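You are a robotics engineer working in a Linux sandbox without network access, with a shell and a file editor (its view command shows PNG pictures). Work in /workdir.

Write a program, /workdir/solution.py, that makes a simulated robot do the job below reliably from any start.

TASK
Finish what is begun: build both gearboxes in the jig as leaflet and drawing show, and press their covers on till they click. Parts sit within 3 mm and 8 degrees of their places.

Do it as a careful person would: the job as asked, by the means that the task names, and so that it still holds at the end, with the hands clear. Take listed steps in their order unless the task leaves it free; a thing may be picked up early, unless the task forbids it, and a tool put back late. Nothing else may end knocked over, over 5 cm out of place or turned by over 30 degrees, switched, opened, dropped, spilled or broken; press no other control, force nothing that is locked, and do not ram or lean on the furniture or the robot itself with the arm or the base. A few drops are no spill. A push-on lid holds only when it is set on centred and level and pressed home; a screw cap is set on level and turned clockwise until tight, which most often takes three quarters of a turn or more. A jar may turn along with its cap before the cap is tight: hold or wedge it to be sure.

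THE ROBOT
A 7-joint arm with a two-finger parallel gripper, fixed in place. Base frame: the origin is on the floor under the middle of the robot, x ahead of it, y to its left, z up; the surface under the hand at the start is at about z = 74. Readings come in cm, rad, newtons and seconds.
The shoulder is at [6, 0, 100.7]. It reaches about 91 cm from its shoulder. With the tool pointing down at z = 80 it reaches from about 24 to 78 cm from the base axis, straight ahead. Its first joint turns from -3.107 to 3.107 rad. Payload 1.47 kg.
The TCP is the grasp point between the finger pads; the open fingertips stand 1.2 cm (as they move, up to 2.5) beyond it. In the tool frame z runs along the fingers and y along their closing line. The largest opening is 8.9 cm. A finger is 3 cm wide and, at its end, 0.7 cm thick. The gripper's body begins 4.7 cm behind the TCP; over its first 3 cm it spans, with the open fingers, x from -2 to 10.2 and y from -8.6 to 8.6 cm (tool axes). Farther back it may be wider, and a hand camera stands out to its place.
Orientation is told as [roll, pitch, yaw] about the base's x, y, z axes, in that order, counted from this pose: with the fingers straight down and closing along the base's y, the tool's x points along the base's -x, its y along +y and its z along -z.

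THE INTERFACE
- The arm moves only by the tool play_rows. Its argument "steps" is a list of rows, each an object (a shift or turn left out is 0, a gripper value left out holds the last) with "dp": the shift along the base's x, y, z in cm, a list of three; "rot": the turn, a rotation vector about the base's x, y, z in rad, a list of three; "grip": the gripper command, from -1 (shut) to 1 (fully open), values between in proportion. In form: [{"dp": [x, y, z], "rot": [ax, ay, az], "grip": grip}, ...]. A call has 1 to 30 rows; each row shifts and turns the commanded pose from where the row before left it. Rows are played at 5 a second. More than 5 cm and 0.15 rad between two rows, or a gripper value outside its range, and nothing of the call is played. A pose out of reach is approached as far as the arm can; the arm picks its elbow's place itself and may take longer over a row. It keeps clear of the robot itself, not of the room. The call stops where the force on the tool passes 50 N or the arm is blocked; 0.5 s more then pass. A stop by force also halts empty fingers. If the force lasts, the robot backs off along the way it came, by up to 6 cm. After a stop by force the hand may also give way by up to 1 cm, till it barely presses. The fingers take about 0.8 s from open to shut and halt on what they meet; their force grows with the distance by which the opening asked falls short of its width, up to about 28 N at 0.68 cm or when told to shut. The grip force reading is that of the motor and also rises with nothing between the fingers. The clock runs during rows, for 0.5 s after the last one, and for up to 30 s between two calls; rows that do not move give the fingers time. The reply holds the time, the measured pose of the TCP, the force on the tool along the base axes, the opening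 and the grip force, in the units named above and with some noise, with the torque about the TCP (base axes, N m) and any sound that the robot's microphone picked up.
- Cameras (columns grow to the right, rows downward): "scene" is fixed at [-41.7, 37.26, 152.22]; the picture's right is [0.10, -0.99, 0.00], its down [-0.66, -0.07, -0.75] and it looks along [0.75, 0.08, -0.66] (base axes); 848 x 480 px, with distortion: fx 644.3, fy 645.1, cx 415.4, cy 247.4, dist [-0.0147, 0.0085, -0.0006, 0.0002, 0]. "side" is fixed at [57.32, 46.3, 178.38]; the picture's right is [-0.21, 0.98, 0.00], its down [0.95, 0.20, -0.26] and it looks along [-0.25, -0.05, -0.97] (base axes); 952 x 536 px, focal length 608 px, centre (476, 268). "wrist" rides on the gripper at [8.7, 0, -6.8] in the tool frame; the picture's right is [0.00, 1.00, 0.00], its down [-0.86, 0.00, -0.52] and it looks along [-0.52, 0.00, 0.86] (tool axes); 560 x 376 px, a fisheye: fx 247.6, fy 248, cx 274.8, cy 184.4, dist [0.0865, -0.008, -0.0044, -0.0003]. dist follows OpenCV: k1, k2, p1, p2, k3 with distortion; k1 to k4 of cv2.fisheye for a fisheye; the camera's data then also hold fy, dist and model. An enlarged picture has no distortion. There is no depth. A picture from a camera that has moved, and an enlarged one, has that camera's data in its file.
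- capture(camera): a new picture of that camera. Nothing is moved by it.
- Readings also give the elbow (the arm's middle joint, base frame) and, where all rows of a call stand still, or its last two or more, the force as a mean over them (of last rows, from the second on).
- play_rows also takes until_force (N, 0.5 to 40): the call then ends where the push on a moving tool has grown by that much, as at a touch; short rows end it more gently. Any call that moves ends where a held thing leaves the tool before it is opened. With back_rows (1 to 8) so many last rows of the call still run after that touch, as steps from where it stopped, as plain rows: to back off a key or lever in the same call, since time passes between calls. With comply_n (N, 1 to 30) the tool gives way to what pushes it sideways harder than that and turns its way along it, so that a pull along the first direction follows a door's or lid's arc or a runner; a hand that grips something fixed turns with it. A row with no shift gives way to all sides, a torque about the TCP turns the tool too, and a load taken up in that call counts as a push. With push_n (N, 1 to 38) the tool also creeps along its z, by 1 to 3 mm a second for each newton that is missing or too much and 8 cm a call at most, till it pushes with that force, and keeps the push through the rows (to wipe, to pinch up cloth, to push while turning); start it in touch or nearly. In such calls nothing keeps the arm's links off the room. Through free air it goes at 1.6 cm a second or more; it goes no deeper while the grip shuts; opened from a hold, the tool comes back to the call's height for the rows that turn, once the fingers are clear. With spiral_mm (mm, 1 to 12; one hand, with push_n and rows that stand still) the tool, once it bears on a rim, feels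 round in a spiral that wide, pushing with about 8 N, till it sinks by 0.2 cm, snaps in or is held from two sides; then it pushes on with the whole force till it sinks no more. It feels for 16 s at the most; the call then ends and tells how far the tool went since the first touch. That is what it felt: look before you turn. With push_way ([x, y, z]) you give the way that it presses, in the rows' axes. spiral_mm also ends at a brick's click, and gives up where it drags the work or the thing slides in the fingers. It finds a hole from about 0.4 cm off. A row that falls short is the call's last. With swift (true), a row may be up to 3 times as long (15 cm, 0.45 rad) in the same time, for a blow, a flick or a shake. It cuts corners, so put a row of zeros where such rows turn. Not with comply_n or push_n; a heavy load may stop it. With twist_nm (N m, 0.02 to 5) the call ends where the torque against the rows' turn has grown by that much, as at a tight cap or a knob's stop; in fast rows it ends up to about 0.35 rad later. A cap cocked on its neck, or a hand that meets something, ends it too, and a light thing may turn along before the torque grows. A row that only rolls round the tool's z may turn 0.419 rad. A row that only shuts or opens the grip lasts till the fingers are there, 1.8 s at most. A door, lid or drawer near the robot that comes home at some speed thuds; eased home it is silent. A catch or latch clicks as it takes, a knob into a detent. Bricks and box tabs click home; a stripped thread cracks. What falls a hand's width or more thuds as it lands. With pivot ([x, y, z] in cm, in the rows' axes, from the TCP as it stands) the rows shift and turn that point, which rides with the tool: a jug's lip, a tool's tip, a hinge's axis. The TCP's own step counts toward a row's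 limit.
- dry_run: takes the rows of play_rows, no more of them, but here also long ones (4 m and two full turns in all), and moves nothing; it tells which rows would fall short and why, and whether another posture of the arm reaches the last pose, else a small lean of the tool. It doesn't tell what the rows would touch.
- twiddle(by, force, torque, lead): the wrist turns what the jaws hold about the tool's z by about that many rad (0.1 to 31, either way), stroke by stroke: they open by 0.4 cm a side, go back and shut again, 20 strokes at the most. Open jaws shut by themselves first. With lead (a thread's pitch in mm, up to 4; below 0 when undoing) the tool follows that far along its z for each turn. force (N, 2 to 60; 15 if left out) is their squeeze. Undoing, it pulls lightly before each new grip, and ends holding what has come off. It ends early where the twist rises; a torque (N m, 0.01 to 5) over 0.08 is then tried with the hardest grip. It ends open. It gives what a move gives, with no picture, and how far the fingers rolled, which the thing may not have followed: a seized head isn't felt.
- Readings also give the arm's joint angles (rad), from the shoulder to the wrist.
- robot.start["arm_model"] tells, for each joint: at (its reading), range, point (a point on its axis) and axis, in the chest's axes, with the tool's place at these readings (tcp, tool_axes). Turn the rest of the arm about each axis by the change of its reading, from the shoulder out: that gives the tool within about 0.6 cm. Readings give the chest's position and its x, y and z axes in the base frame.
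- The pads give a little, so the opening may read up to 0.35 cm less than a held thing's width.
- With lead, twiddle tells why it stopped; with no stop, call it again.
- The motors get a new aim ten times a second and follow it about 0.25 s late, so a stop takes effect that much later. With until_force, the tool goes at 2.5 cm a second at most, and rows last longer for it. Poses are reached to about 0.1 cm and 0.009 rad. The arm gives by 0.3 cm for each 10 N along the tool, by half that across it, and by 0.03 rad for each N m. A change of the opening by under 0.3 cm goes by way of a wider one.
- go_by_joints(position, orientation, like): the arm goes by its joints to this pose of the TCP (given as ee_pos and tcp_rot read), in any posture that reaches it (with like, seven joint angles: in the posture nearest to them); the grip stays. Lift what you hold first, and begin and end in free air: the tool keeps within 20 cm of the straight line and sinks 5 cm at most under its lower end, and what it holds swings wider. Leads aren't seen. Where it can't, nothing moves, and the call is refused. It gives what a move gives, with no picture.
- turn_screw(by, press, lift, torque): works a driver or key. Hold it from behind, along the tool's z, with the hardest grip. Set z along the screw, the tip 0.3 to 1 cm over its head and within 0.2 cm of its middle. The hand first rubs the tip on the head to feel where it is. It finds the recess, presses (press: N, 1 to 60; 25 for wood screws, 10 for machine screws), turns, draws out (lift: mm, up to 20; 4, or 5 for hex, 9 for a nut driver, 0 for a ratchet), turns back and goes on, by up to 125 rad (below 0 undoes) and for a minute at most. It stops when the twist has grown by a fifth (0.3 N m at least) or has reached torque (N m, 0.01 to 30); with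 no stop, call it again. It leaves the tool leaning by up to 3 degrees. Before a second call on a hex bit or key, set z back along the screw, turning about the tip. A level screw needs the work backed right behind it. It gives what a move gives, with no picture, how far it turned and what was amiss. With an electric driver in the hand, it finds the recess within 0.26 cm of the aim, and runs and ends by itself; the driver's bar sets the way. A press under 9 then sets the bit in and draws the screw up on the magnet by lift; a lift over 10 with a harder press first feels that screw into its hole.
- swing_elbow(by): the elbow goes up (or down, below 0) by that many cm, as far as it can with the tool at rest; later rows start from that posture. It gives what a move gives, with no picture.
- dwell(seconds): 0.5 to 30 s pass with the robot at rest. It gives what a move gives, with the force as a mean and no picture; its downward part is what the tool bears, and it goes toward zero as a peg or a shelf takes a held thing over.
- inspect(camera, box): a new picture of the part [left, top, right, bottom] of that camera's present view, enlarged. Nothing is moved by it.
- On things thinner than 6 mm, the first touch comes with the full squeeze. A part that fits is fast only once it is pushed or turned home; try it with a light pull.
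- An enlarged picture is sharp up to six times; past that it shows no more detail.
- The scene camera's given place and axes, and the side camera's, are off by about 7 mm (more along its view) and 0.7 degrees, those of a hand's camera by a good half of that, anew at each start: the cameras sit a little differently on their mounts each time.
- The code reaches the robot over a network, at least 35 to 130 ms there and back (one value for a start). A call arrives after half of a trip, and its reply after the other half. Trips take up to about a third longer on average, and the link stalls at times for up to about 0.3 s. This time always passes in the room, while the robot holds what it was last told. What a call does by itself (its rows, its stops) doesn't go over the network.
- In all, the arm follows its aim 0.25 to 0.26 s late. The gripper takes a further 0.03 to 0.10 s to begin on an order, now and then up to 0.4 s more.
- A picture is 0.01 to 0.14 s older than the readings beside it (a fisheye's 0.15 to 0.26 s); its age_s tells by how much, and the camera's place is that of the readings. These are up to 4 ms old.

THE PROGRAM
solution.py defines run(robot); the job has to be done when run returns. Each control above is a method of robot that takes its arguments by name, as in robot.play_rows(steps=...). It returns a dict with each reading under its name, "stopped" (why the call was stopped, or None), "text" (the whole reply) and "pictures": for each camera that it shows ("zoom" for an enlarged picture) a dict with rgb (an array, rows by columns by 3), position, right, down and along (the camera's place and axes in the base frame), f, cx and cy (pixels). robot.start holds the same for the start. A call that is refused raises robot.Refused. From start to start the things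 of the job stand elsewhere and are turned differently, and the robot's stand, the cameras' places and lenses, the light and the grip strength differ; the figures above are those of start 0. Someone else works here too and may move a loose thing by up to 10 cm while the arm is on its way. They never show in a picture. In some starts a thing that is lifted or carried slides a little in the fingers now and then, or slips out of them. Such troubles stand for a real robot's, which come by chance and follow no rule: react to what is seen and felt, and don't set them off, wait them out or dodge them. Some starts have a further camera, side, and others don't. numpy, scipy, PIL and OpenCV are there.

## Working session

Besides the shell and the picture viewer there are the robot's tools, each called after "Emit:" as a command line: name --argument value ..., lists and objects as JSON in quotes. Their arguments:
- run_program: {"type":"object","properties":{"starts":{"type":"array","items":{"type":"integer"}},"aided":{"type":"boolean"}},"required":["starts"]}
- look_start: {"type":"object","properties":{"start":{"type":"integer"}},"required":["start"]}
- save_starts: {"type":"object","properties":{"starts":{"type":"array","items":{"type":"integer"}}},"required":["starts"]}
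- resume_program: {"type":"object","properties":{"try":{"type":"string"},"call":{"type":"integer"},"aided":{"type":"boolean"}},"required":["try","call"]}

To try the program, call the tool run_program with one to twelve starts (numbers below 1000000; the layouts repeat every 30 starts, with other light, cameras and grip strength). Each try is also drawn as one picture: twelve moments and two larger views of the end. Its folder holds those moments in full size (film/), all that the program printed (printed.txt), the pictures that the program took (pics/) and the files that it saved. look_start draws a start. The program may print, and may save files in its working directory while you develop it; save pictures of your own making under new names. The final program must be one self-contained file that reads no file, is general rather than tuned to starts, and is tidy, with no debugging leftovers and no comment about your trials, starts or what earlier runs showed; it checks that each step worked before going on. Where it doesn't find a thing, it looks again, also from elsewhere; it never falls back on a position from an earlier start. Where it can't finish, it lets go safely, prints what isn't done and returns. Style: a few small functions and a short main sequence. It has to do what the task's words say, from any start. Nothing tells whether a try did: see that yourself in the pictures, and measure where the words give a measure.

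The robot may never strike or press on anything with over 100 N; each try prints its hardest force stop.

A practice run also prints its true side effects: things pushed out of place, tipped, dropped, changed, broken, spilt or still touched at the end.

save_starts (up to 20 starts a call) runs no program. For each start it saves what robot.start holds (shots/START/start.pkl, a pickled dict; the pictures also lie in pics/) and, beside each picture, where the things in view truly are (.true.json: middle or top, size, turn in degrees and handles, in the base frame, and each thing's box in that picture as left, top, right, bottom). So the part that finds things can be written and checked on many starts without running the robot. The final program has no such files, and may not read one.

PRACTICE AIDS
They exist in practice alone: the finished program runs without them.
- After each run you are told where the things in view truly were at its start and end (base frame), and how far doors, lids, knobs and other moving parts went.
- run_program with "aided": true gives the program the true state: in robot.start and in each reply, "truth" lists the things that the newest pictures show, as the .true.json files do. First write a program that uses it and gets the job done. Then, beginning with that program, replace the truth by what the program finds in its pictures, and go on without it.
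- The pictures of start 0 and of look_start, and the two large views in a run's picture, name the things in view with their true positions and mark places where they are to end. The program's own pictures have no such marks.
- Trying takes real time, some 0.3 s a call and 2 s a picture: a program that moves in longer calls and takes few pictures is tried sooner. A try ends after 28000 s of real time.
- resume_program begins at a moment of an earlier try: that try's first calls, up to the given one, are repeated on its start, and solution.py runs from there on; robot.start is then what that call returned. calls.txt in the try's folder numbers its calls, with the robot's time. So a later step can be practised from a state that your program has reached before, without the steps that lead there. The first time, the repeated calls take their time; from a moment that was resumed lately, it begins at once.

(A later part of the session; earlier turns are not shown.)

```bash
cd /workdir && cat src/15_models.py src/20_calibrate.py
```

```text
# ---------------------------------------------------------------- the things

def box(x, y, z):
    """The corners of a box, from its spans."""
    return np.array(list(itertools.product(x, y, z)), float)


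def drum(diameter, span, axis=1, flats=9.0):
    """The corners of a cylinder round the x or y axis, perhaps cut flat above and below."""
    angles = np.linspace(0, 2 * np.pi, 16, endpoint=False)
    ring = diameter / 2 * np.c_[np.cos(angles), np.sin(angles)]
    ring[:, 1] = np.clip(ring[:, 1], -flats / 2, flats / 2)
    return np.vstack([np.insert(ring, axis, end, axis=1) for end in span])


def axle(*hub):
    return [("steel", drum(0.18, (-1.1, hub[0]))), ("steel", drum(0.18, (hub[1], 1.1)))]


def filled(corners, step):
    """Points all through a convex piece."""
    spans = [np.linspace(low, high, int((high - low) / step) + 2) for low, high in zip(corners.min(0), corners.max(0))]
    grid, faces = box(*spans), ConvexHull(corners).equations
    return np.vstack([corners, grid[(grid @ faces[:, :3].T + faces[:, 3]).max(1) < 1e-6]])


class Shape:
    """Convex pieces, each given by its colour and corners; the first is the most telling."""

    def __init__(self, *pieces):
        self.colours, self.pieces = zip(*pieces)
        self.corners = np.vstack(self.pieces)
        self.splits = np.cumsum([len(piece) for piece in self.pieces])[:-1]
        self.middles = np.array([piece.mean(0) for piece in self.pieces])
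        self.radius = np.linalg.norm(self.corners, axis=1).max()


@dataclass(eq=False)
class Kind:
    """A sort of part. Its frame is that of its seat, which is given in the housing's frame."""
    name: str
    shape: Shape
    seat: tuple
    tips: tuple = (0, 0, -0.55)    # where the fingertips hold it on the way to its seat
    width: float = 2.2             # how wide it is there
    rolls: tuple = range(-60, 61, 20)    # how it may come to lie, in degrees about its x
    pitches: tuple = (0,)                # and about its y
    on_axle: bool = True

    @property
    def round(self):
        return self.on_axle and len(self.pitches) == 1


@dataclass(eq=False)
class Part:
    """A part that is lost may lie anyhow; its pose is then where it was last known to be."""
    kind: Kind
    pose: Pose
    lost: bool = False


MOTOR = Kind("motor", Shape(
    ("blue", drum(1.94, (-1.38, -0.95), 0, 1.5)), ("blue", drum(0.9, (-1.58, -1.38), 0)),
    ("grey", drum(1.94, (-0.95, 0.95), 0, 1.5)), ("white", drum(0.55, (1.15, 1.58), 0))),
    (-3.85, 0, 1.85), (-0.3, 0, -0.25), 1.94, (0, 90), (0, -90), False)
CROWN = Kind("crown wheel", Shape(
    ("green", drum(1.4, (0.34, 0.6))), ("green", drum(0.5, (-0.6, 0.34))), *axle(-0.6, 0.6)), (-1.73, 0, 1.8))
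PAWL = Kind("stop pawl", Shape(
    ("white", box((-1.25, 1.15), (-0.5, -0.22), (-0.55, -0.25))), ("white", drum(0.52, (-0.5, 0.15))),
    ("white", drum(0.4, (0.15, 0.58))), *axle(-0.5, 0.58)), (0.23, 0, 1.8),
    rolls=range(-50, 51, 25), pitches=(0, 30, 90, 155, 180, 205, 270, 330))
STEP = Kind("step wheel", Shape(
    ("white", drum(1.3, (-0.1, 0.12))), ("white", drum(0.52, (0.12, 0.52))), *axle(-0.1, 0.52)), (-0.76, 0, 1.8))
CAM = Kind("cam wheel", Shape(
    ("yellow", drum(1.42, (0.2, 0.48))), ("yellow", drum(0.5, (-0.08, 0.2))), *axle(-0.08, 0.48)), (1.25, 0, 1.8))
RACK = Kind("rack", Shape(
    ("grey", box((-0.6, 1.9), (-0.075, 0.595), (-0.3, 0.15))), ("dark", box((-2.3, -0.6), (-0.075, 0.595), (-0.3, 0.15))),
    ("white", box((1.9, 2.3), (-0.05, 0.57), (-0.3, 0.15))), ("grey", box((1.15, 1.85), (-0.6, -0.075), (-0.3, 0.3)))),
    (4.31, 0, 1.4), (-0.6, 0.26, -0.15), 0.67, (0, 90, 180, 270), (0,), False)
COVER = Kind("cover", Shape(
    ("dark", box((-5.7, 2.08), (-1.3, 1.3), (-0.5, 0.5))), ("dark", box((2.08, 5.7), (-1, 1), (-0.5, 0.5)))),
    (0, 0, 2.5), (-0.5, 0, -0.15), 2.6, (0, 90), (0,), False)
LEAFLET_ORDER = (MOTOR, CROWN, PAWL, STEP, CAM, RACK, COVER)

HOUSING = Shape(*[("housing", box(*spans)) for spans in (
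    ((-5.58, 2.08), (-1.3, 1.3), (1.97, 2)), ((2.08, 5.7), (-1, 1), (1.07, 1.1)),
    ((-5.7, -5.58), (-1.3, -1.05), (1.97, 2)), ((-5.7, -5.58), (1.05, 1.3), (1.97, 2)),
    ((2.08, 5.7), (0.78, 1), (1.1, 2)), ((2.08, 4.6), (-1, -0.78), (1.1, 2)))])
JIG_TOP = 2.0
POCKETS = (Pose.of(0, 2.2), Pose.of(0, -2.2))
JIG = Shape(*[("black", box((-5.8, 5.8), y, (1.9, JIG_TOP))) for y in ((0.85, 3.55), (-3.55, -0.85))],
            *[("table", box((-5.8, 5.8), y, (1.9, JIG_TOP))) for y in ((3.55, 4.3), (-0.85, 0.85), (-4.3, -3.55))],
            *[("table", box(x, (-4.3, 4.3), (1.9, JIG_TOP))) for x in ((5.8, 6.5), (-6.5, -5.8))],
            *[("dark", box(x, (-1.15, 1.15), (0, 0.3))) for x in ((6.5, 8.7), (-8.7, -6.5))])

TRAY_SIZE = (18.8, 11.0)
TRAY_TOP = 0.6
TRAY_SCREWS = box((-8.8, 8.8), (-4.9, 4.9), (0.7,))
FORKS = [Pose(spot) for spot in box((-6.6, -2.2, 2.2, 6.6), (-2.4, 2.6), (1.6,))]
TRAY = Shape(("blue", box((-9.4, 9.4), (-5.5, 5.5), (0, TRAY_TOP))),
             *[("blue", fork(box((-0.38, 0.38), y, (-1, 0.25)))) for fork in FORKS for y in ((0.72, 0.9), (-0.9, -0.72))])

# Ranges of yellowness, greenness and brightness (logarithms, with the table's colour as the gauge).
COLOURS = {"table": ((0.13, 0.5), (-0.16, 0.04), (-2.0, 0.9)), "housing": ((-9, 0.22), (-9, 9), (-9, 9)),
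           "white": ((-0.3, 0.13), (-0.1, 0.12), (-0.7, 9)), "steel": ((-0.35, 0.15), (-0.1, 0.15), (-1.1, 9)),
           "grey": ((-0.35, 0.14), (-0.1, 0.2), (-1.5, 9)), "dark": ((-0.35, 0.14), (-9, 9), (-9, 9)),
           "green": ((0.45, 9), (0.06, 9), (-1.6, 9)), "yellow": ((0.6, 9), (-0.3, 0.03), (-0.95, 9)),
           "blue": ((-9, -0.95), (-9, 9), (-9, 9)), "black": ((-0.5, 0.3), (-9, 9), (-9, -1.1))}
COLOUR_BLUR = np.array([0.05, 0.04, 0.25], np.float32)
TABLE_TINT = np.array([1.1, 1.03, 0.92], np.float32)
TONE_AXES = np.array([[0.5, -1, 1 / 3], [1, 1, 1 / 3], [-1.5, 0, 1 / 3]], np.float32)


# ---------------------------------------------------------------- the tray, and the camera's place on the hand

def spot_tray(view):
    """The misfit and rough frame of the blue patch that is most like the tray."""
    sheet = Sheet(Pose((40, 10, TABLE_Z + TRAY_TOP)), (110, 170), 0.3)
    blue = ndimage.binary_closing(blueness(view.sample(sheet.points)) > 0.38)
    best = (np.inf, None)
    for outline in outlines(blue):
        middle, length, width, turn = long_box(outline)
        misfit = np.abs(np.array([length, width]) * sheet.step / TRAY_SIZE - 1).sum()
        misfit += 1 - cv2.contourArea(outline) / max(length * width, 1)
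        if misfit < best[0]:
            frame = sheet.pose(middle, turn).at_height(TABLE_Z)
            faces_robot = frame.R[:, 1] @ (frame.p - SHOULDER) < 0
            best = (misfit, frame @ Pose.of(yaw=np.pi * faces_robot))
    return best


def screw_pixels(view, tray):
    """Pairs of a screw's place on the tray and its pixel, for the screws that show clearly."""
    sheet = Sheet(tray.shifted(TRAY_SCREWS[0, 2] * UP), np.add(TRAY_SIZE, 3), 0.025)
    blue = cv2.GaussianBlur(blueness(view.sample(sheet.points)), None, 1)
    labels, _ = ndimage.label(blue < np.median(blue[blue > 0.38]) - 0.25)
    pairs = []
    for label, area in enumerate(np.bincount(labels.ravel()) * sheet.step ** 2):
        if 0.2 < area < 0.55:
            middle, axes, _ = cv2.fitEllipse(cv2.convexHull(outlines(labels == label)[0]))
            spot = sheet.pose(middle).p
            gaps = np.linalg.norm(tray(TRAY_SCREWS) - spot, axis=1)
            if gaps.min() < 1.3 and max(axes) < 1.35 * min(axes):
                pairs.append((TRAY_SCREWS[gaps.argmin()], view.project(spot)))
    return pairs


def solve_mount(views, tray):
    """The hand camera's true place on its mount and the tray's frame, from views of its screws."""
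    sightings = [(view, *pair) for view in views for pair in screw_pixels(view, tray)]
    if len(sightings) < 12:
        return None

    def unpack(x):
        return Pose().nudged(x[:6]), tray @ Pose.of(x[6], x[7], yaw=x[8])

    def misses(x):
        fix, frame = unpack(x)
        return np.concatenate([View(view.picture, fix).project(frame(screw)) - pixel
                               for view, screw, pixel in sightings])

    result = least_squares(misses, np.zeros(9), loss="soft_l1")
    return unpack(result.x) if np.median(np.abs(result.fun)) < 1.5 else None


def find_tray(hand):
    """The tray's rough frame: from the pictures of the start, or else from looks round the table."""
    views = [View(picture) for picture in hand.robot.start["pictures"].values()]
    for angle in np.radians((45, 0, 75, -35)):
        misfit, tray = min(map(spot_tray, views), key=lambda pair: pair[0])
        if misfit < 1.2:
            hand.go(Pose(tray((0, -5, 0))).at_height(hand.aim.p[2]), tray @ Pose.of(3, -2, 18))
            misfit, tray = spot_tray(hand.look())
            if misfit < 0.4:
                return tray
        hand.go(hand.aim.at_height(105), Pose.of(*SHOULDER[:2], yaw=angle) @ Pose.of(38, 0, 105, yaw=-np.pi / 2))
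        views = [hand.look(), View(hand.robot.capture(camera="scene")["pictures"]["scene"])]
    raise Trouble("the tray of wheels wasn't found")


def calibrate(hand):
    """Looks at the tray's screws from both sides, corrects the hand camera, and gives the tray's frame."""
    tray, views = find_tray(hand), []
    for rise in (0, 2, 4):
        for yaw, way in ((np.pi, -1), (0, 1)):
            hand.go(Pose(tray((8, -8, 14)), hand.aim.R), tray @ Pose.of(8, -8, 14, yaw=yaw))
            for x, (ahead, height) in itertools.product((-8.8 * way, 8.8 * way), ((0, 11), (6, 7))):
                hand.go(tray @ Pose.of(x + way * ahead, -1, height + rise, yaw=yaw))
                views.append(hand.zoom(tray(box((x - 0.8, x + 0.8), (-5.8, 5.8), (TRAY_TOP,)))))
        solution = solve_mount(views, tray)
        if solution:
            hand.fix, tray = solution
            return tray
    raise Trouble("the tray's screws weren't seen well enough to set the hand camera by")
```

```bash
cd /workdir && cat src/30_fit.py src/40_bench.py
```

```text
# ---------------------------------------------------------------- matching shapes to pictures

FLAT, FREE = [0, 1, 5], [0, 1, 2, 3, 4, 5]


class Sight:
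    """A view drawn on a sheet, read as how well each cell matches a colour: -1 to 1, or 0 if it can't tell."""

    def __init__(self, view, sheet, table_colour):
        self.eye, self.sheet, self.maps = view.camera.p, sheet, {}
        rgb = view.sample(sheet.points)
        self.tones = np.log(rgb / table_colour * TABLE_TINT + 0.03) @ TONE_AXES
        rays = (sheet.points - self.eye) @ view.camera.R
        above_fingers = rays[..., 1] < 0.07 * rays[..., 2]
        self.seen = above_fingers & ndimage.binary_erosion(rgb.any(2))
        self.free = self.seen.copy()

    def __getitem__(self, colour):
        if colour not in self.maps:
            low, high = np.array(COLOURS[colour], np.float32).T
            margin = (np.minimum(self.tones - low, high - self.tones) / COLOUR_BLUR).min(2)
            self.maps[colour] = np.clip(margin, -np.float32(self.seen), np.float32(self.free))
        return self.maps[colour]

    def draw(self, shape, pose, border=0):
        """A window on the sheet and, in it, the number (from 1) of the piece that each cell shows."""
        rays = pose(shape.corners) - self.eye
        cells = self.sheet.cells(self.eye + rays * (self.sheet.frame.p[2] - self.eye[2]) / rays[:, 2:])
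        size = np.array(self.seen.shape[::-1])
        low = np.clip(cells.min(0) - border, 0, size - 1).astype(int)
        high = np.clip(cells.max(0) + border + 2, low + 1, size).astype(int)
        labels = np.zeros((high - low)[::-1], np.uint8)
        pieces = np.split(((cells - low) * 16).astype(np.int32), shape.splits)
        for piece in np.argsort(-np.linalg.norm(pose(shape.middles) - self.eye, axis=1)):
            cv2.fillConvexPoly(labels, cv2.convexHull(pieces[piece]), int(piece) + 1, cv2.LINE_8, 4)
        return np.s_[low[1]:high[1], low[0]:high[0]], labels

    def account_for(self, shape, pose):
        """Keeps the cells that show this thing from speaking for another."""
        window, labels = self.draw(shape, pose, 4)
        for piece, colour in enumerate(shape.colours, 1):
            shown = ndimage.binary_dilation(labels == piece, iterations=3) & (self[colour][window] > -0.9)
            self.free[window][shown] = False
        self.maps = {}

    def match(self, shape, pose):
        """The summed match of the cells that the shape covers at this pose."""
        window, labels = self.draw(shape, pose)
        return sum(self[colour][window][labels == piece].sum() for piece, colour in enumerate(shape.colours, 1))

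    def scan(self, shape, turn):
        """The pose with this turn at which the shape matches best, anywhere on the sheet."""
        pose = self.sheet.frame @ turn
        (rows, columns), labels = self.draw(shape, pose)
        colours = np.array(["", *shape.colours])[labels]
        answer = sum(cv2.filter2D(self[colour], -1, np.float32(colours == colour), borderType=cv2.BORDER_CONSTANT)
                     for colour in set(shape.colours))
        middle = [(span.start + span.stop) // 2 for span in (columns, rows)]
        return pose.shifted(self.sheet.pose(cv2.minMaxLoc(answer)[3]).p - self.sheet.pose(middle).p)


def likeness(sights, shape, pose):
    """About 1 if the colours are right all over the shape and stop at its outline."""
    sums = np.zeros(4)
    for sight in sights:
        window, labels = sight.draw(shape, pose, 8)
        rim = ndimage.binary_dilation(labels, iterations=7) & ~ndimage.binary_dilation(labels, iterations=3)
        sums += (sight.match(shape, pose), sight.seen[window][labels > 0].sum(),
                 sight[shape.colours[0]][window][rim].sum(), sight.seen[window][rim].sum())
    return min(sums[0] / (sums[1] + 100), 0.3 - sums[2] / (sums[3] + 100))


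def fit(sights, shape, pose, freedoms, reach, trials):
    """The match and the pose nearby at which the shape matches the sights best."""
    scale = np.eye(6)[freedoms] * np.r_[1, 1, 1, [1 / shape.radius] * 3]

    def misfit(x):
        return -sum(sight.match(shape, pose.nudged(x @ scale)) for sight in sights)

    simplex = np.vstack([np.zeros(len(scale)), reach * np.eye(len(scale))])
    result = minimize(misfit, simplex[0], method="Nelder-Mead",
                      options=dict(initial_simplex=simplex, maxfev=trials, xatol=0.004, fatol=np.inf))
    return -result.fun, pose.nudged(result.x @ scale)


def best_fit(sights, shape, guesses, freedoms):
    """Fits ever fewer of the guesses ever more finely."""
    fits = [(sum(sight.match(shape, pose) for sight in sights), pose) for pose in guesses]
    for keep, reach, trials in ((len(freedoms) ** 2, 0.3, 15), (3, -0.2, 30), (1, 0.1, 40), (1, -0.05, 40)):
        fits = sorted(fits, key=lambda pair: -pair[0])[:keep]
        fits = [fit(sights, shape, pose, freedoms, reach, trials * len(freedoms)) for _, pose in fits]
    return fits[0][1]


def turns(rolls=(0,), pitches=(0,), step=20):
    """All the ways to lie with these rolls and pitches (in degrees)."""
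    return [Pose.of(roll=roll, yaw=yaw) @ Pose.of(pitch=pitch)
            for roll, pitch, yaw in np.radians(box(rolls, pitches, range(0, 360, step)))]


def spot(sights, shape, ways, height):
    """Where, in views from afar, the shape most likely is; None if nothing is like it."""
    guesses = [sight.scan(shape, way.shifted((height - sight.sheet.frame.p[2]) * UP))
               for sight in sights for way in ways]
    return claim(sights, shape, guesses)


def claim(sights, shape, guesses):
    """The best pose from these guesses, which is then accounted for in the sights; None if it is too unlike."""
    pose = best_fit(sights, shape, guesses, FLAT)
    if max(likeness([sight], shape, pose) for sight in sights) < 0.05:
        return None
    for sight in sights:
        sight.account_for(shape, pose)
    return pose


# ---------------------------------------------------------------- what is where on the bench

BOARD_SLOPE = 1 / np.tan(np.radians(17))
CORRIDOR_Y = -5.0
CAMERA = np.array([-8.7, 0, 6.8])
FLIP = Pose.of(yaw=np.pi)
SWEEPS = ((range(-9, 60, 21), -7), (range(-19, 70, 17), 0), (range(-14, 70, 19), -13))


def hand_points(opening, shut):
    """Points of the hand's underside, with all that the fingers sweep in shutting; the origin is at the tips."""
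    side = np.vstack([box(np.linspace(-1.55, 1.55, 13), np.linspace(shut / 2, opening / 2 + 0.75, 8), (0, 0.3, 0.7, 1.2)),
                      box((-1.5, 0, 1.5), np.array([0, 0.6, 1.2]) + opening / 2, (2, 3)),
                      box((-2, 0, 2), np.array([0, 1.5, 3, 4.5]) + opening / 2, (4.5, 7, 10)),
                      box((-10.7, -7, -4), (0, 3.5), (7, 10, 13)), box((-4.5, 0, 4.5), (0, 4.5), (10, 13)),
                      box((-6, 0, 6), (0, 6), (16, 22, 28))])
    return np.vstack([side, side * (1, -1, 1)])


def tilt(kind, pose):
    """How far the part is from lying as it does in its seat."""
    return abs(np.arcsin(pose.R[2, 1])) if kind.round else np.arccos(np.clip(pose.R[2, 2], -1, 1))


def tidied(kind, pose):
    """Of the poses in which the part looks the same, the most upright."""
    if kind.round:
        return Pose.of(*pose.p, roll=np.arcsin(pose.R[2, 1]), yaw=np.arctan2(-pose.R[0, 1], pose.R[1, 1]))
    return pose @ Pose.of(roll=np.pi) if kind in (MOTOR, COVER) and pose.R[2, 2] < 0 else pose


def resting_heights(kind):
    if kind.on_axle:
        return TABLE_Z + FORKS[0].p[2:]
    return TABLE_Z - kind.shape.corners[:, 2].min() + np.array([0, TRAY_TOP])


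class Bench:
    """Knows where things lie and how high they stand, and brings the hand there."""

    def __init__(self, hand):
        self.hand, self.tray = hand, calibrate(hand)
        self.plan = Sheet(self.tray @ Pose.of(20, -2), (130, 60), 0.1)
        self.forks = [self.tray @ fork for fork in FORKS]
        self.jig, self.parts = None, []
        views = []
        for xs, y in SWEEPS:
            views += self.sweep(xs, y)
            self.map_table(views)
            sights = self.read_from_afar(views)
            self.jig = spot(sights, JIG, turns(step=15)[:12], TABLE_Z)
            if self.jig:
                break
        else:
            raise Trouble("the jig wasn't found")
        self.housings = [self.find_housing(self.jig @ pocket) for pocket in POCKETS]
        self.list_parts(sights)

    def list_parts(self, sights):
        """Notes roughly where the parts lie, the largest first."""
        for kind in sorted(2 * LEAFLET_ORDER, key=lambda kind: -kind.shape.radius):
            if kind.on_axle:
                pose = claim(sights, kind.shape, self.forks + [fork @ FLIP for fork in self.forks])
            else:
                pose = spot(sights, kind.shape, turns(), resting_heights(kind)[0])
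            self.parts.append(Part(kind, pose or self.jig, lost=pose is None))

    def others(self, part):
        """The shapes and poses of the jig and of the other parts whose places are known."""
        things = [(other.kind.shape, other.pose) for other in self.parts if other is not part and not other.lost]
        return things + [(JIG, self.jig)] * bool(self.jig)

    # -- room and ways

    def map_table(self, views):
        """Notes the table's colour and outline, and the boards that lean at its back."""
        strip = Sheet(self.tray @ Pose.of(0, -11), (20, 8), 0.2)
        colours = np.vstack([view.sample(strip.points).reshape(-1, 3) for view in views])
        self.table_colour = np.median(colours[colours.any(1)], 0)
        wood = paper = False
        for view in views:
            sight = Sight(view, self.plan, self.table_colour)
            wood, paper = wood | (sight["table"] > 0), paper | (sight["white"] > 0)
        wood = ndimage.binary_opening(wood, np.ones((5, 60)))
        table = cv2.fillConvexPoly(np.zeros(wood.shape, np.uint8), cv2.convexHull(max(outlines(wood), key=len)), 1)
        paper = ndimage.binary_opening(paper, iterations=2) & (self.tray.inverse()(self.plan.points)[..., 1] > 0)
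        labels, _ = ndimage.label(paper)
        paper &= np.bincount(labels.ravel())[labels] * self.plan.step ** 2 > 15
        depth = np.cumsum(ndimage.binary_opening(np.maximum.accumulate(paper), np.ones((1, 25))), 0)
        self.ground = np.float32(TABLE_Z + depth * self.plan.step * BOARD_SLOPE)
        self.on_table = (table > 0) & ~ndimage.binary_dilation(depth, iterations=2)

    def relief(self, part):
        """The height of the highest other thing over each cell of the plan."""
        heights = np.zeros_like(self.ground)
        pieces = [pose(piece) for shape, pose in [(TRAY, self.tray), *self.others(part)] for piece in shape.pieces]
        for piece in sorted(pieces, key=lambda piece: piece[:, 2].max()):
            cv2.fillConvexPoly(heights, cv2.convexHull(self.plan.cells(piece).round().astype(np.int32)), piece[:, 2].max())
        return np.maximum(heights, self.ground)

    def headroom(self, points, heights):
        return (points[:, 2] - self.plan.read(heights, points)).min()

    def travel(self, goal, height=CRUISE_Z):
        """Goes over everything to above goal; it turns, and passes the boards, only well in front of them."""
        hand = self.hand
        ends = [pose.at_height(max(height, pose.p[2])) for pose in (hand.aim, goal)]
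        depths = [self.tray.inverse()(pose.p)[1] for pose in ends]
        if abs(wrist_yaw(goal) - hand.yaw) > 0.3 or max(depths) > 3.5 and np.linalg.norm(ends[0].p - ends[1].p) > 10:
            ends[1:1] = [pose.shifted(min(0, CORRIDOR_Y - y) * self.tray.R[:, 1]) for pose, y in zip(ends, depths)]
        return hand.go(*ends)

    def travel_empty(self, goal):
        """The same for an empty hand, whose arm is first put in a good posture."""
        hand = self.hand
        if abs(hand.reading["joint angles"][2]) > 0.7:
            self.travel(self.tray @ Pose.of(np.clip(self.tray.inverse()(hand.aim.p)[0], 0, 35), -10, 16))
            hand.unwind()
        return self.travel(goal)

    def viewpoints(self, target, height, angles):
        """Hand poses that show the target at these angles (ahead, aside) from under the camera."""
        body = hand_points(self.hand.opening + 1, 0) - 3 * UP
        eyes = [height * np.r_[-np.tan(np.radians(pair)), 1] for pair in angles]
        for lean, rise, turn in itertools.product((0, 0.2, 0.4, 0.6), (1, 1.3), sorted(range(-6, 6), key=abs)):
            frame = leaning(target, lean) @ Pose.of(yaw=self.hand.yaw + turn * np.pi / 6)
            poses = [frame @ Pose(rise * eye - CAMERA) for eye in eyes]
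            if all(in_reach(pose) and self.headroom(pose(body), self.ground) > 2.5 for pose in poses):
                return poses
        return []

    # -- looking

    def sweep(self, xs, y):
        """Pictures of the table from high up, two at each of these places along it."""
        views = []
        for x in xs:
            poses = [leaning(self.tray((x, y, 0)), lean) @ Pose.of(z=20, yaw=self.tray.yaw) for lean in (0, 0.15, 0.3)]
            for pose in [pose for pose in poses if in_reach(pose)][:1]:
                self.travel_empty(pose)
                views += [self.hand.zoom(pose(box((-14, 10), span, (-20,))), rest=span[0] < -9) for span in ((-22, 2), (-2, 22))]
        return views

    def read(self, view, sheet, things=()):
        """The view as a sight in which the boards, the floor and these things are accounted for."""
        sight = Sight(view, sheet, self.table_colour)
        rays = sheet.points - sight.eye
        sight.free &= self.plan.read(self.on_table, sight.eye + rays * (TABLE_Z - sight.eye[2]) / rays[..., 2:])
        for shape, pose in things:
            sight.account_for(shape, pose)
        return sight

    def read_from_afar(self, views, things=()):
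        sights = []
        for view in views:
            along = view.camera.R[:, 2]
            middle = view.camera.p + along * (TABLE_Z + 1 - view.camera.p[2]) / along[2]
            sights.append(self.read(view, Sheet(Pose(middle, self.tray.R), (27, 27), 0.1), things))
        return sights

    def close_up(self, target, sheet, height):
        """Three enlarged pictures of the sheet, from round the target."""
        views = []
        for pose in self.viewpoints(target, height, ((4, 0), (22, 15), (22, -15))):
            self.hand.go(pose) if views else self.travel_empty(pose)
            views.append(self.hand.zoom(sheet.points[::20, ::20].reshape(-1, 3)))
        return views

    def fit_housing(self, views, guesses):
        """The housing's pose, if the views show it clearly."""
        sheet = Sheet(guesses[0].shifted(JIG_TOP * UP), (14, 5), 0.03)
        sights = [self.read(view, sheet, [(part.kind.shape, part.pose) for part in self.parts
                                          if part.kind is RACK and not part.lost]) for view in views]
        pose = best_fit(sights, HOUSING, guesses, FLAT)
        return pose if likeness(sights, HOUSING, pose) > 0.3 else None

    def find_housing(self, pocket):
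        sheet = Sheet(pocket.shifted(JIG_TOP * UP), (14, 5), 0.03)
        for height in (15, 18):
            pose = self.fit_housing(self.close_up(sheet.frame.p, sheet, height), [pocket, pocket @ FLIP])
            if pose:
                return pose
        raise Trouble("a housing wasn't found in the jig")

    def measure(self, sights, part, guess):
        """The part's pose in close sights: near the guess if it lies there, or else any; None if it isn't seen."""
        kind, shape = part.kind, part.kind.shape
        if not part.lost:
            pose = best_fit(sights, shape, [best_fit(sights, shape, [guess, guess @ FLIP], FLAT)], FREE)
            pose = tidied(kind, pose)
        if part.lost or tilt(kind, pose) > 0.2 or abs(pose.p[2] - guess.p[2]) > 0.25 or likeness(sights, shape, pose) < 0.4:
            guesses = [sights[0].scan(shape, way) for way in turns(kind.rolls, kind.pitches)]
            guesses = [pose.at_height(TABLE_Z + z) for pose in guesses for z in np.arange(0.5, 3.6, 0.5)]
            pose = tidied(kind, best_fit(sights, shape, guesses, FREE))
        return pose if likeness(sights, shape, pose) > 0.3 else None

    def examine(self, part, guess):
        """Looks closely for the part where it is guessed to be, and at a housing under it; tells whether it is there."""
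        kind, reach = part.kind, part.kind.shape.radius + 1.7
        under = [n for n, housing in enumerate(self.housings) if (np.abs(housing.inverse()(guess.p)[:2]) < (7, 2.2)).all()]
        sheet = Sheet(Pose(guess.p, self.tray.R), (2 * reach, 2 * reach), 0.03)
        shown = Sheet(self.housings[under[0]].shifted(JIG_TOP * UP), (14, 7), 0.03) if under else sheet
        views = self.close_up(guess.p, shown, 11 + 0.8 * reach)
        sights = [self.read(view, sheet, self.others(part)) for view in views]
        pose = self.measure(sights, part, guess) if views else None
        if pose is None:
            return False
        heights = resting_heights(kind)
        height = heights[np.abs(heights - pose.p[2]).argmin()]
        if not under and tilt(kind, pose) < 0.17 and abs(height - pose.p[2]) < 0.2:
            pose = best_fit(sights, kind.shape, [Pose.of(*pose.p[:2], height, yaw=pose.yaw)], FLAT)
        part.pose, part.lost = pose, False
        for n in under:
            self.housings[n] = self.fit_housing(views, [self.housings[n]]) or self.housings[n]
        return True

    def find(self, part):
        """Finds the part: where it was last, else near there, else anywhere on the table."""
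        if not part.lost and self.examine(part, part.pose):
            return
        part.lost, kind = True, part.kind
        x, y, _ = self.tray.inverse()(part.pose.p)
        for xs, y in (([x + 2], min(y, 0)), *SWEEPS):
            sights = self.read_from_afar(self.sweep(xs, y), self.others(part))
            for _ in range(3 * bool(sights)):
                guess = spot(sights, kind.shape, turns(kind.rolls[::2], kind.pitches[::4], 30), TABLE_Z + 1)
                if guess and self.examine(part, guess):
                    return
        raise Trouble(f"a {kind.name} wasn't found")
```

```bash
cd /workdir && cat src/50_plan.py src/60_job.py
```

```text
# ---------------------------------------------------------------- choosing how to grip

APPROACH_GAP, RELEASE_GAP, SQUEEZE = 1.0, 0.6, 0.5
RELEASE_Z = TABLE_Z + JIG_TOP + 0.08


@dataclass
class Move:
    """Where the fingertips take a part and let it go, how wide it is there, and where it is to end."""
    pick: Pose
    release: Pose
    width: float
    goal: Pose


def tool_at(tips, width):
    return tips.backed(tip_depth(max(width, 1.6)))


def room(bench, tips, width, gap, heights):
    """How far the hand is above things with its tips there; very negative if it can't get there."""
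    if not in_reach(tool_at(tips, width)):
        return -np.inf
    return bench.headroom(tips(hand_points(width + gap, width)), heights)


def seating_move(bench, part, seat):
    """The move straight to the seat, if the part lies level and there is room for its usual grip."""
    kind, heights = part.kind, bench.relief(part)
    holds = [Pose.of(*kind.tips, yaw=flip) for flip in (0, np.pi)] if tilt(kind, part.pose) < 0.1 else []
    for hold in sorted(holds, key=lambda hold: sum(abs(wrist_yaw(end @ hold) - wrist_yaw(bench.tray)) for end in (part.pose, seat))):
        pick, release = part.pose @ hold, seat @ hold
        release = release.at_height(max(release.p[2], RELEASE_Z))
        if room(bench, pick, kind.width, APPROACH_GAP, heights) > 0.05 < room(bench, release, kind.width, RELEASE_GAP, bench.ground):
            return Move(pick, release, kind.width, seat)
    return None


def pinches(part, cloud):
    """The cost, the tips' pose and the width of each way to pinch the part along one of its level axes."""
    stride = max(0.2, part.kind.shape.radius / 10)
    for axis, pitch in itertools.product([*part.pose.R.T, *-part.pose.R.T], np.radians(range(-45, 46, 15))):
        if abs(axis[2]) > 0.3:
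            continue
        ahead = np.cross(axis, UP) / np.hypot(*axis[:2])
        frame = Pose(part.pose.p, np.c_[ahead, axis, np.cross(ahead, axis)]) @ Pose.of(pitch=pitch)
        x, y, z = (frame.inverse() @ part.pose)(cloud).T
        for shift, tip in box(np.arange(x.min() - 1.2, x.max() + 1.2, stride), np.arange(z.min(), z.max(), 0.1), (0,))[:, :2]:
            inside = np.minimum(1.5 - np.abs(x - shift), z - tip)
            if inside.max() > 0.2:
                low, high = y[inside > -0.1].min(), y[inside > -0.1].max()
                depth = min(inside[y < low + 0.02].max(), inside[y > high - 0.02].max())
                if depth > 0.2 and high - low < 7:
                    cost = 3 * max(0, 0.5 - depth) + 0.3 * abs(pitch) + 0.1 * abs(shift) + 0.4 * (high - low < 0.6)
                    yield cost, frame @ Pose((shift, (low + high) / 2, tip)), high - low


def clear_place(bench, part, heights):
    """The nearest place on the bare table, in easy reach, with room all round the part."""
    space = ndimage.distance_transform_edt(bench.on_table & (heights <= TABLE_Z)) * bench.plan.step
    points = bench.plan.points
    span = np.linalg.norm(points - SHOULDER, axis=2)
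    costs = (np.linalg.norm(points - part.pose.p, axis=2) + 10 * np.maximum(0, part.kind.shape.radius + 4 - space)
             + 99 * ((span < 45) | (span > 65) | (bench.tray.inverse()(points)[..., 1] > CORRIDOR_Y)))
    return points.reshape(-1, 3)[costs.argmin()]


def set_downs(bench, part, cloud, hold, width, heights, place):
    """The cost and the tips' pose for setting the held part down as level as can be: in a fork, or at the place."""
    kind = part.kind
    forks = [fork @ flip for fork in sorted(bench.forks, key=lambda fork: np.linalg.norm(fork.p - part.pose.p))
             if bench.plan.read(heights, fork.p) < fork.p[2] for flip in (Pose(), FLIP)] if kind.on_axle else []
    for pitch in sorted(np.radians(range(-60, 61, 5)), key=lambda pitch: tilt(kind, Pose.of(pitch=pitch) @ hold) + 0.1 * abs(pitch)):
        lying = Pose.of(pitch=pitch) @ hold
        for fork in forks[:4] if tilt(kind, lying) < 0.12 else []:
            turned = Pose.of(pitch=pitch, yaw=fork.yaw - lying.yaw)
            tips = turned.shifted(fork.p - turned(hold.p))
            drop = max(0.05, 0.1 - room(bench, tips, width, RELEASE_GAP, heights))
            if drop < 0.4:
                yield drop + 0.3 * abs(pitch), tips.shifted(drop * UP)
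                return
        for yaw in ((part.pose @ hold.inverse()).yaw, bearing(Pose(place)) - np.pi):
            turned = Pose.of(pitch=pitch, yaw=yaw)
            tips = turned.shifted(place - turned(hold.p) * (1, 1, 0) - (lying(cloud)[:, 2].min() - 0.05) * UP)
            drop = max(0, 0.1 - room(bench, tips, width, RELEASE_GAP, heights))
            if drop < 0.6:
                yield 2 * kind.on_axle + 2 * tilt(kind, lying) + drop + 0.3 * abs(pitch), tips.shifted(drop * UP)
                return


def staging_move(bench, part, chance):
    """The best move that brings an awkward part to where, and nearer to how, its usual grip needs it."""
    shape, heights = part.kind.shape, bench.relief(part)
    cloud = np.vstack([filled(piece, shape.radius / 12) for piece in shape.pieces])
    place, best = clear_place(bench, part, heights), (np.inf, None)
    for cost, pick, width in sorted(((cost + chance(), *rest) for cost, *rest in pinches(part, cloud)), key=lambda p: p[0]):
        if cost < best[0] and room(bench, pick, width, APPROACH_GAP, heights) > 0.05:
            hold = pick.inverse() @ part.pose
            for extra, release in set_downs(bench, part, cloud, hold, width, heights, place):
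                if cost + extra < best[0]:
                    best = (cost + extra, Move(pick, release, width, release @ hold))
    return best[1]


# ---------------------------------------------------------------- the job

def holds(hand, width):
    return abs(hand.width - width) < 0.3


def withdraw(hand, opening):
    """Opens, and draws the fingers straight out."""
    hand.open_to(opening)
    hand.go(hand.aim.backed(1.5), step=0.6)


def pick(bench, move, height):
    """Grips the part and lifts it a little; tells whether the fingers closed on it."""
    hand, grasp = bench.hand, tool_at(move.pick, move.width)
    hand.opening = move.width + APPROACH_GAP
    if bench.travel(grasp.backed(2.2), height) and hand.go(grasp.backed(2.2)) and hand.feel_to(grasp, 6):
        hand.settle(grasp)
        hand.open_to(max(0.0, move.width - SQUEEZE), rows=5)
        if holds(hand, move.width):
            return True
    withdraw(hand, move.width + APPROACH_GAP)
    return False


def carry(bench, part, move, to_seat):
    """Makes the move, and notes where the part should now be."""
    hand, release = bench.hand, tool_at(move.release, move.width)
    height = CRUISE_Z + (0 if to_seat else part.kind.shape.radius / 2)
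    if not pick(bench, move, height):
        return
    arrived = (hand.go(hand.aim.shifted(1.2 * UP), step=0.5) and bench.travel(release, height)
               and hand.go(release.shifted(1.2 * UP)))
    if arrived and holds(hand, move.width):
        above = release.shifted(0.8 * UP * (part.kind is COVER))
        if to_seat and hand.feel_to(above, 5):
            hand.settle(above)
        if above.p[2] > release.p[2] or not to_seat:
            hand.feel_to(release, 5, step=0.15)
    part.pose = move.goal
    if np.linalg.norm((hand.pose.p - release.p)[:2]) > 0.5:
        part.pose, part.lost = hand.pose, True
        if holds(hand, move.width):
            hand.feel_to(hand.aim.at_height(TABLE_Z + 2.7), 4)
    hand.open_to(move.width + RELEASE_GAP)
    if to_seat and part.kind.on_axle and not part.lost and abs(hand.pose.p[2] - release.p[2]) < 0.15:
        hand.open_to(move.width - 0.2)
    withdraw(hand, move.width + RELEASE_GAP)


def press_home(bench, seat, heard):
    """Presses on the cover with the fingertips; tells whether it has clicked and lies at its height."""
    hand = bench.hand
    hand.opening = 0.8
    for x, force in ((-0.5, 12), (-3.5, 20), (3.5, 20), (-0.5, 30)):
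        tops = [tool_at(seat @ Pose.of(x, 0, 0.5, yaw=flip), 0) for flip in (0, np.pi)]
        top = min(filter(in_reach, tops), key=lambda top: abs(wrist_yaw(top) - hand.yaw))
        bench.travel(top, top.p[2] + 1.5)
        hand.go(top.shifted(0.7 * UP))
        hand.feel_to(top.shifted(-1.5 * UP), force, step=0.12)
        gap = hand.pose.p[2] - top.p[2]
        hand.go(top.shifted(1.5 * UP))
        if abs(gap) < 0.15 and any("snap" in sound or "click" in sound for sound in hand.sounds[heard:]):
            return True
    return False


def is_seated(part, seat):
    miss = part.pose.minus(seat)
    return np.abs(miss[:2]).max() < 0.22 and abs(miss[2]) < 0.2 and np.linalg.norm(miss[3:]) < 0.13


def install(bench, part, n):
    """Brings the part to its seat in housing n, and makes sure that it sits there."""
    rng, heard = np.random.default_rng(0), len(bench.hand.sounds)
    for attempt in range(ATTEMPTS):
        seat = bench.housings[n] @ Pose(part.kind.seat)
        if part.kind is COVER and not part.lost and is_seated(part, seat):
            if press_home(bench, seat, heard):
                return
            move = None
        else:
            bench.find(part)
            seat = bench.housings[n] @ Pose(part.kind.seat)
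            if part.kind is not COVER and is_seated(part, seat):
                return
            move = seating_move(bench, part, seat)
        aside = None if move else staging_move(bench, part, lambda: rng.random() * 0.1 * attempt)
        if move or aside:
            carry(bench, part, move or aside, to_seat=bool(move))
    raise Trouble(f"a {part.kind.name} couldn't be brought to its seat")


def run(robot):
    hand = Hand(robot)
    hand.opening = 3.0
    steps = [(kind, n) for kind in LEAFLET_ORDER for n in range(len(POCKETS))]
    try:
        bench = Bench(hand)
        while steps:
            kind, n = steps[0]
            install(bench, [part for part in bench.parts if part.kind is kind][n], n)
            steps.pop(0)
        print("Both gearboxes are built, and their covers have clicked on.")
    except (Trouble, robot.Refused) as trouble:
        print(f"Stopped, as {trouble}. Not done:", ", ".join(f"{kind.name} {n + 1}" for kind, n in steps))
    hand.go(hand.aim.at_height(max(hand.aim.p[2], TABLE_Z + 18)))
```

```bash
cd /workdir; cat dev/mk.sh dev/rec.py dev/hooks.py dev/st.py dev/ld.py dev/ov.py dev/mont.py dev/lay.py
```

```text
cd /workdir; cat src/*.py dev/rec.py dev/hooks.py "$@" > solution.py; python3 -c "import solution"


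class Recorder:
    def __init__(s, robot):
        import pickle, time
        s.r, s.start, s.Refused, s.n = robot, robot.start, robot.Refused, 0
        s.f = open('rec.pkl', 'wb'); s.pickle = pickle; s.tag = ''; s.out = open('log.txt', 'w'); s.last = robot.start
    def log(s, *a): print(f'[{s.n} {s.last.get("time", 0):.0f}s]', *a, file=s.out, flush=True)
    def __getattr__(s, name):
        def call(**k):
            r = getattr(s.r, name)(**k); s.n += 1
            if 'ee_pos' in r: s.last = r
            if r.get('pictures'): s.lastpic = r
            d = {a: b for a, b in r.items() if a != 'pictures'}
            pics = {c: {a: b for a, b in p.items() if a != 'rgb'} for c, p in r.get('pictures', {}).items()}
            s.pickle.dump(dict(n=s.n, name=name, args=k, reply=d, pics=pics, tag=s.tag, pose=(s.last['ee_pos'], s.last['tcp_rot'], s.last['grip_width'])), s.f); s.f.flush()
            if name == 'play_rows' and (r['stopped'] or 'heard' in r['text'] or 'out of reach' in r['text']):
                s.log('   #', r['stopped'], 'OUT OF REACH' * ('out of reach' in r['text']), [l for l in r['text'].splitlines() if 'heard' in l], r['ee_pos'], r['grip_width'])
            return r
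        return call


import time as _time
np.set_printoptions(precision=2, suppress=True, linewidth=200)
_NAME = {'motor': 'can motor', 'rack': 'slide rack', 'cover': 'housing cover'}
_R = [None]
def L(*a): _R[0].log(*a)
def _truth(name, p):
    T = [t for t in getattr(_R[0], 'lastpic', {}).get('truth', []) if t['name'] == _NAME.get(name, name)] if 'lastpic' in _R[0].__dict__ else []
    return min(T, key=lambda t: np.linalg.norm(np.array(t['centre']) - p)) if T else None
def _wrap(owner, name, after=None, before=None):
    f = owner[name] if isinstance(owner, dict) else getattr(owner, name)
    def g(*a, **k):
        if before: before(*a, **k)
        t = _time.process_time(); r = f(*a, **k)
        if after: after(r, _time.process_time() - t, *a, **k)
        return r
    owner.__setitem__(name, g) if isinstance(owner, dict) else setattr(owner, name, g)
def _pp(b, p): return f"{b.jig.inverse()(p.p)} y{np.degrees(wrapped(p.yaw - b.jig.yaw)):.0f}"
def _state(b):
    import pickle
    P = lambda p: (p.p, p.R)
    d = dict(fix=P(b.hand.fix), tray=P(b.tray), jig=P(b.jig), housings=[P(h) for h in getattr(b, 'housings', [])], parts=[(p.kind.name, P(p.pose), p.lost) for p in b.parts], colour=b.table_colour, n=_R[0].n)
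    return d
def _dump(kind, b, **k):
    import pickle
    with open('states.pkl', 'ab') as f: pickle.dump(dict(kind=kind, **_state(b), **k), f)
def _a_meas(r, t, b, sights, part, guess):
    if r is None: L('  measure', part.kind.name, 'NONE', f'{t:.0f}s'); return
    tr = _truth(part.kind.name, r.p)
    L('  measure', part.kind.name, _pp(b, r), f'tilt {np.degrees(tilt(part.kind, r)):.0f} like {likeness(sights, part.kind.shape, r):.2f} {t:.0f}s',
      *([f"err {(r.p - tr['centre']) @ b.jig.R} dy {np.degrees(wrapped(r.yaw)) - tr['yaw']:.0f} t{tr['tilt']}"] if tr else []))
def _b_exam(b, part, guess):
    _R[0].tag = 'examine ' + part.kind.name; _dump('examine', b, part=b.parts.index(part), guess=(guess.p, guess.R))
    if part.lost: L('  EXAMINE lost', part.kind.name, _pp(b, guess))
def _a_house(r, t, b, views, guesses):
    tr = _truth('housing half', guesses[0].p)
    if r is None: L('  HOUSING none'); return
    L('  housing', _pp(b, r), f'{np.degrees(wrapped(r.yaw - b.tray.yaw)):.1f}', *([f"err {((r.p - tr['centre']) @ r.R)[:2]}"] if tr else []))
def _b_sweep(b, xs, y): _R[0].tag = 'sweep'; L('SWEEP' if b.parts else 'sweep', np.round(list(xs)), round(y))
def _a_list(r, t, b, sights):
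    import pickle
    pickle.dump((b.ground, b.on_table), open('ground.pkl', 'wb')) if False else np.savez_compressed('ground.npz', ground=b.ground, on_table=b.on_table)
    L('parts', f'{t:.0f}s', ' | '.join(f"{p.kind.name[:4]} {'LOST' if p.lost else np.round(b.jig.inverse()(p.pose.p)[:2], 1)}" for p in b.parts))
def _att(p): return np.degrees(Rotation.from_matrix(p.R).as_euler('xyz')).round()
def _b_carry(b, part, move, to_seat):
    _R[0].tag = 'carry'; _dump('carry', b, part=b.parts.index(part))
    if not to_seat: L('STAGE', part.kind.name, f'w {move.width:.2f} pick', _pp(b, move.pick), _att(move.pick)[:2], 'release', _pp(b, move.release), _att(move.release)[:2], f'tilt {np.degrees(tilt(part.kind, move.goal)):.0f}')
def _a_carry(r, t, b, part, move, to_seat):
    if part.lost: L('  DROPPED', part.kind.name, _pp(b, part.pose))
def _a_pick(r, t, b, move, height):
    if not r: L('  PICK FAILED', b.hand.width, move.width)
def _a_seated(r, t, part, seat):
    m = part.pose.minus(seat)
    if np.linalg.norm(m[:3]) < 1.5: L('  seated' if r else '  NOT SEATED', part.kind.name, m[:3] @ seat.R, np.degrees(m[3:] @ seat.R).round())
def _a_stage(r, t, b, part, chance):
    if r is None: L('NO MOVE', part.kind.name)
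    if t > 10: L('  staging took', round(t))
_wrap(Bench, 'measure', _a_meas); _wrap(Bench, 'examine', before=_b_exam); _wrap(Bench, 'fit_housing', _a_house)
_wrap(Bench, 'sweep', before=_b_sweep); _wrap(Bench, 'list_parts', _a_list)
_wrap(Bench, 'find_housing', before=lambda b, p: (setattr(_R[0], 'tag', 'housing'), _dump('housing', b, pocket=(p.p, p.R))))
_wrap(Hand, 'unwind', lambda r, t, h: L('  unwind', h.reading['joint angles']))
_wrap(Hand, 'settle', lambda r, t, h, g, *a: None if r else L('  SETTLE failed', h.pose.minus(g)))
_G = globals()
_wrap(_G, 'carry', _a_carry, _b_carry); _wrap(_G, 'pick', _a_pick); _wrap(_G, 'is_seated', _a_seated); _wrap(_G, 'staging_move', _a_stage)
_wrap(_G, 'install', before=lambda b, part, n: L('install', part.kind.name, n))
_wrap(_G, 'press_home', lambda r, t, b, s, h: L('  pressed' if r else '  PRESS FAILED', b.hand.sounds[h:]))
_run = run
def run(robot):
    _R[0] = Recorder(robot); _R[0].tag = 'cal'
    try: _run(_R[0])
    finally: L('end', round(_time.process_time()))
import sys; sys.path.insert(0,'/workdir/dev')
from ld import *; from mont import mont; from ov import *
np.set_printoptions(precision=2,suppress=True,linewidth=200)
def states(run):
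    S=[]
    with open(run+'/states.pkl','rb') as f:
        while True:
            try: S.append(pickle.load(f))
            except EOFError: return S
def bench(m,run,s):
    P=lambda a:m.Pose(*a); K={k.name:k for k in m.LEAFLET_ORDER}
    b=m.Bench.__new__(m.Bench); b.tray=P(s['tray']); b.jig=P(s['jig']); b.housings=[P(h) for h in s['housings']]
    b.plan=m.Sheet(b.tray@m.Pose.of(20,-2),(130,60),.1); b.forks=[b.tray@f for f in m.FORKS]; b.table_colour=s['colour']
    b.parts=[m.Part(K[n],P(p),l) for n,p,l in s['parts']]; g=np.load(run+'/ground.npz'); b.ground=g['ground']; b.on_table=g['on_table']; b.fix=P(s['fix']); return b
def views(m,R,s,k=3):
    P=[r for r in R if 'file' in r and r['n']>s['n']][:k]; return [m.View(r['pic'],m.Pose(*s['fix'])) for r in P],(P[-1]['reply'].get('truth') if P else None)
NAME={'motor':'can motor','rack':'slide rack','cover':'housing cover'}
def near(T,name,p):
    c=[t for t in T if t['name']==NAME.get(name,name)]; return min(c,key=lambda t:np.linalg.norm(np.array(t['centre'])-p)) if c else None
import pickle,glob,json,cv2,numpy as np,os
def load(run):
    R=[]
    with open(run+'/rec.pkl','rb') as f:
        while True:
            try: R.append(pickle.load(f))
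            except EOFError: break
    files=[x for x in sorted(glob.glob(run+'/pics/*.png'),key=lambda x:int(os.path.basename(x).split('_')[0])) if not os.path.basename(x).startswith('000_')]
    k=0
    for r in R:
        for c,p in r['pics'].items():
            r['file']=files[k]; k+=1; r['pic']=Lazy(p); r['pic'].file=r['file']
    return R
class Lazy(dict):
    def __missing__(s,k):
        if k!='rgb': raise KeyError(k)
        s[k]=cv2.imread(s.file)[...,::-1].copy(); return s[k]
def mod():
    import types
    m=types.ModuleType('m'); src=''.join(open(f).read() for f in sorted(glob.glob('/workdir/src/*.py')))
    open('/tmp/all.py','w').write(src); exec(compile(src,'/tmp/all.py','exec'),m.__dict__); return m
import cv2,numpy as np
def overlay(m,view,shape,pose,scale=1,crop=None,img=None,col=(0,0,255)):
    im=view.rgb[...,::-1].copy() if img is None else img
    if scale!=1 and img is None: im=cv2.resize(im,None,fx=scale,fy=scale,interpolation=cv2.INTER_CUBIC)
    for v in np.split(shape.corners,shape.splits):
        p=(view.project(pose(v))+.5)*scale-.5
        cv2.polylines(im,[cv2.convexHull((p*16).astype(np.int32))],True,col,1,cv2.LINE_AA,4)
    if crop:
        c=(view.project(pose.p)+.5)*scale; im=cv2.getRectSubPix(im,(crop,crop),(float(round(c[0])),float(round(c[1]))))
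    return im
def cal(m,run):
    import pickle; a=pickle.load(open(run+'/cal.pkl','rb')); return m.Pose(a[0],a[1]),m.Pose(a[2],a[3])
def tablecol(m,view,tray):
    sh=m.Sheet(tray@m.Pose.of(0,-11),(20,8),.2); px=view.sample(sh.points).reshape(-1,3); return np.median(px[px.sum(1)>0],0)
import cv2,numpy as np,sys,glob
def mont(files,out,cols=3,scale=1.0,gamma=1.0):
    ims=[cv2.imread(x) if isinstance(x,str) else x for x in files]
    h=max(i.shape[0] for i in ims);w=max(i.shape[1] for i in ims)
    ims=[cv2.copyMakeBorder(i,0,h-i.shape[0],0,w-i.shape[1],0) for i in ims]
    while len(ims)%cols: ims.append(np.zeros_like(ims[0]))
    m=np.vstack([np.hstack(ims[i:i+cols]) for i in range(0,len(ims),cols)])
    if scale!=1: m=cv2.resize(m,None,fx=scale,fy=scale,interpolation=cv2.INTER_AREA if scale<1 else cv2.INTER_CUBIC)
    if gamma!=1: m=(255*(m/255.)**gamma).astype(np.uint8)
    cv2.imwrite(out,m,[1,92])
if __name__=='__main__':
    mont(sys.argv[5:],sys.argv[1],int(sys.argv[2]),float(sys.argv[3]),float(sys.argv[4]))
import pickle,json,numpy as np
def layout(s):
    T={}
    for c in ['scene','wrist','side']:
        for t in json.load(open(f'/workdir/shots/{s%30}/pics/000_{c}.true.json'))['things']:
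            T[(t['name'],tuple(t['centre']))]=t
    T=list(T.values())
    H=[t for t in T if t['name']=='housing half']; J=np.mean([t['centre'] for t in H],0); yaw=H[0]['yaw']
    u=np.array([np.cos(np.radians(yaw)),np.sin(np.radians(yaw)),0]); v=np.cross([0,0,1],u)
    return T,J,yaw,u,v
def start(s): return pickle.load(open(f'/workdir/shots/{s}/start.pkl','rb'))
```

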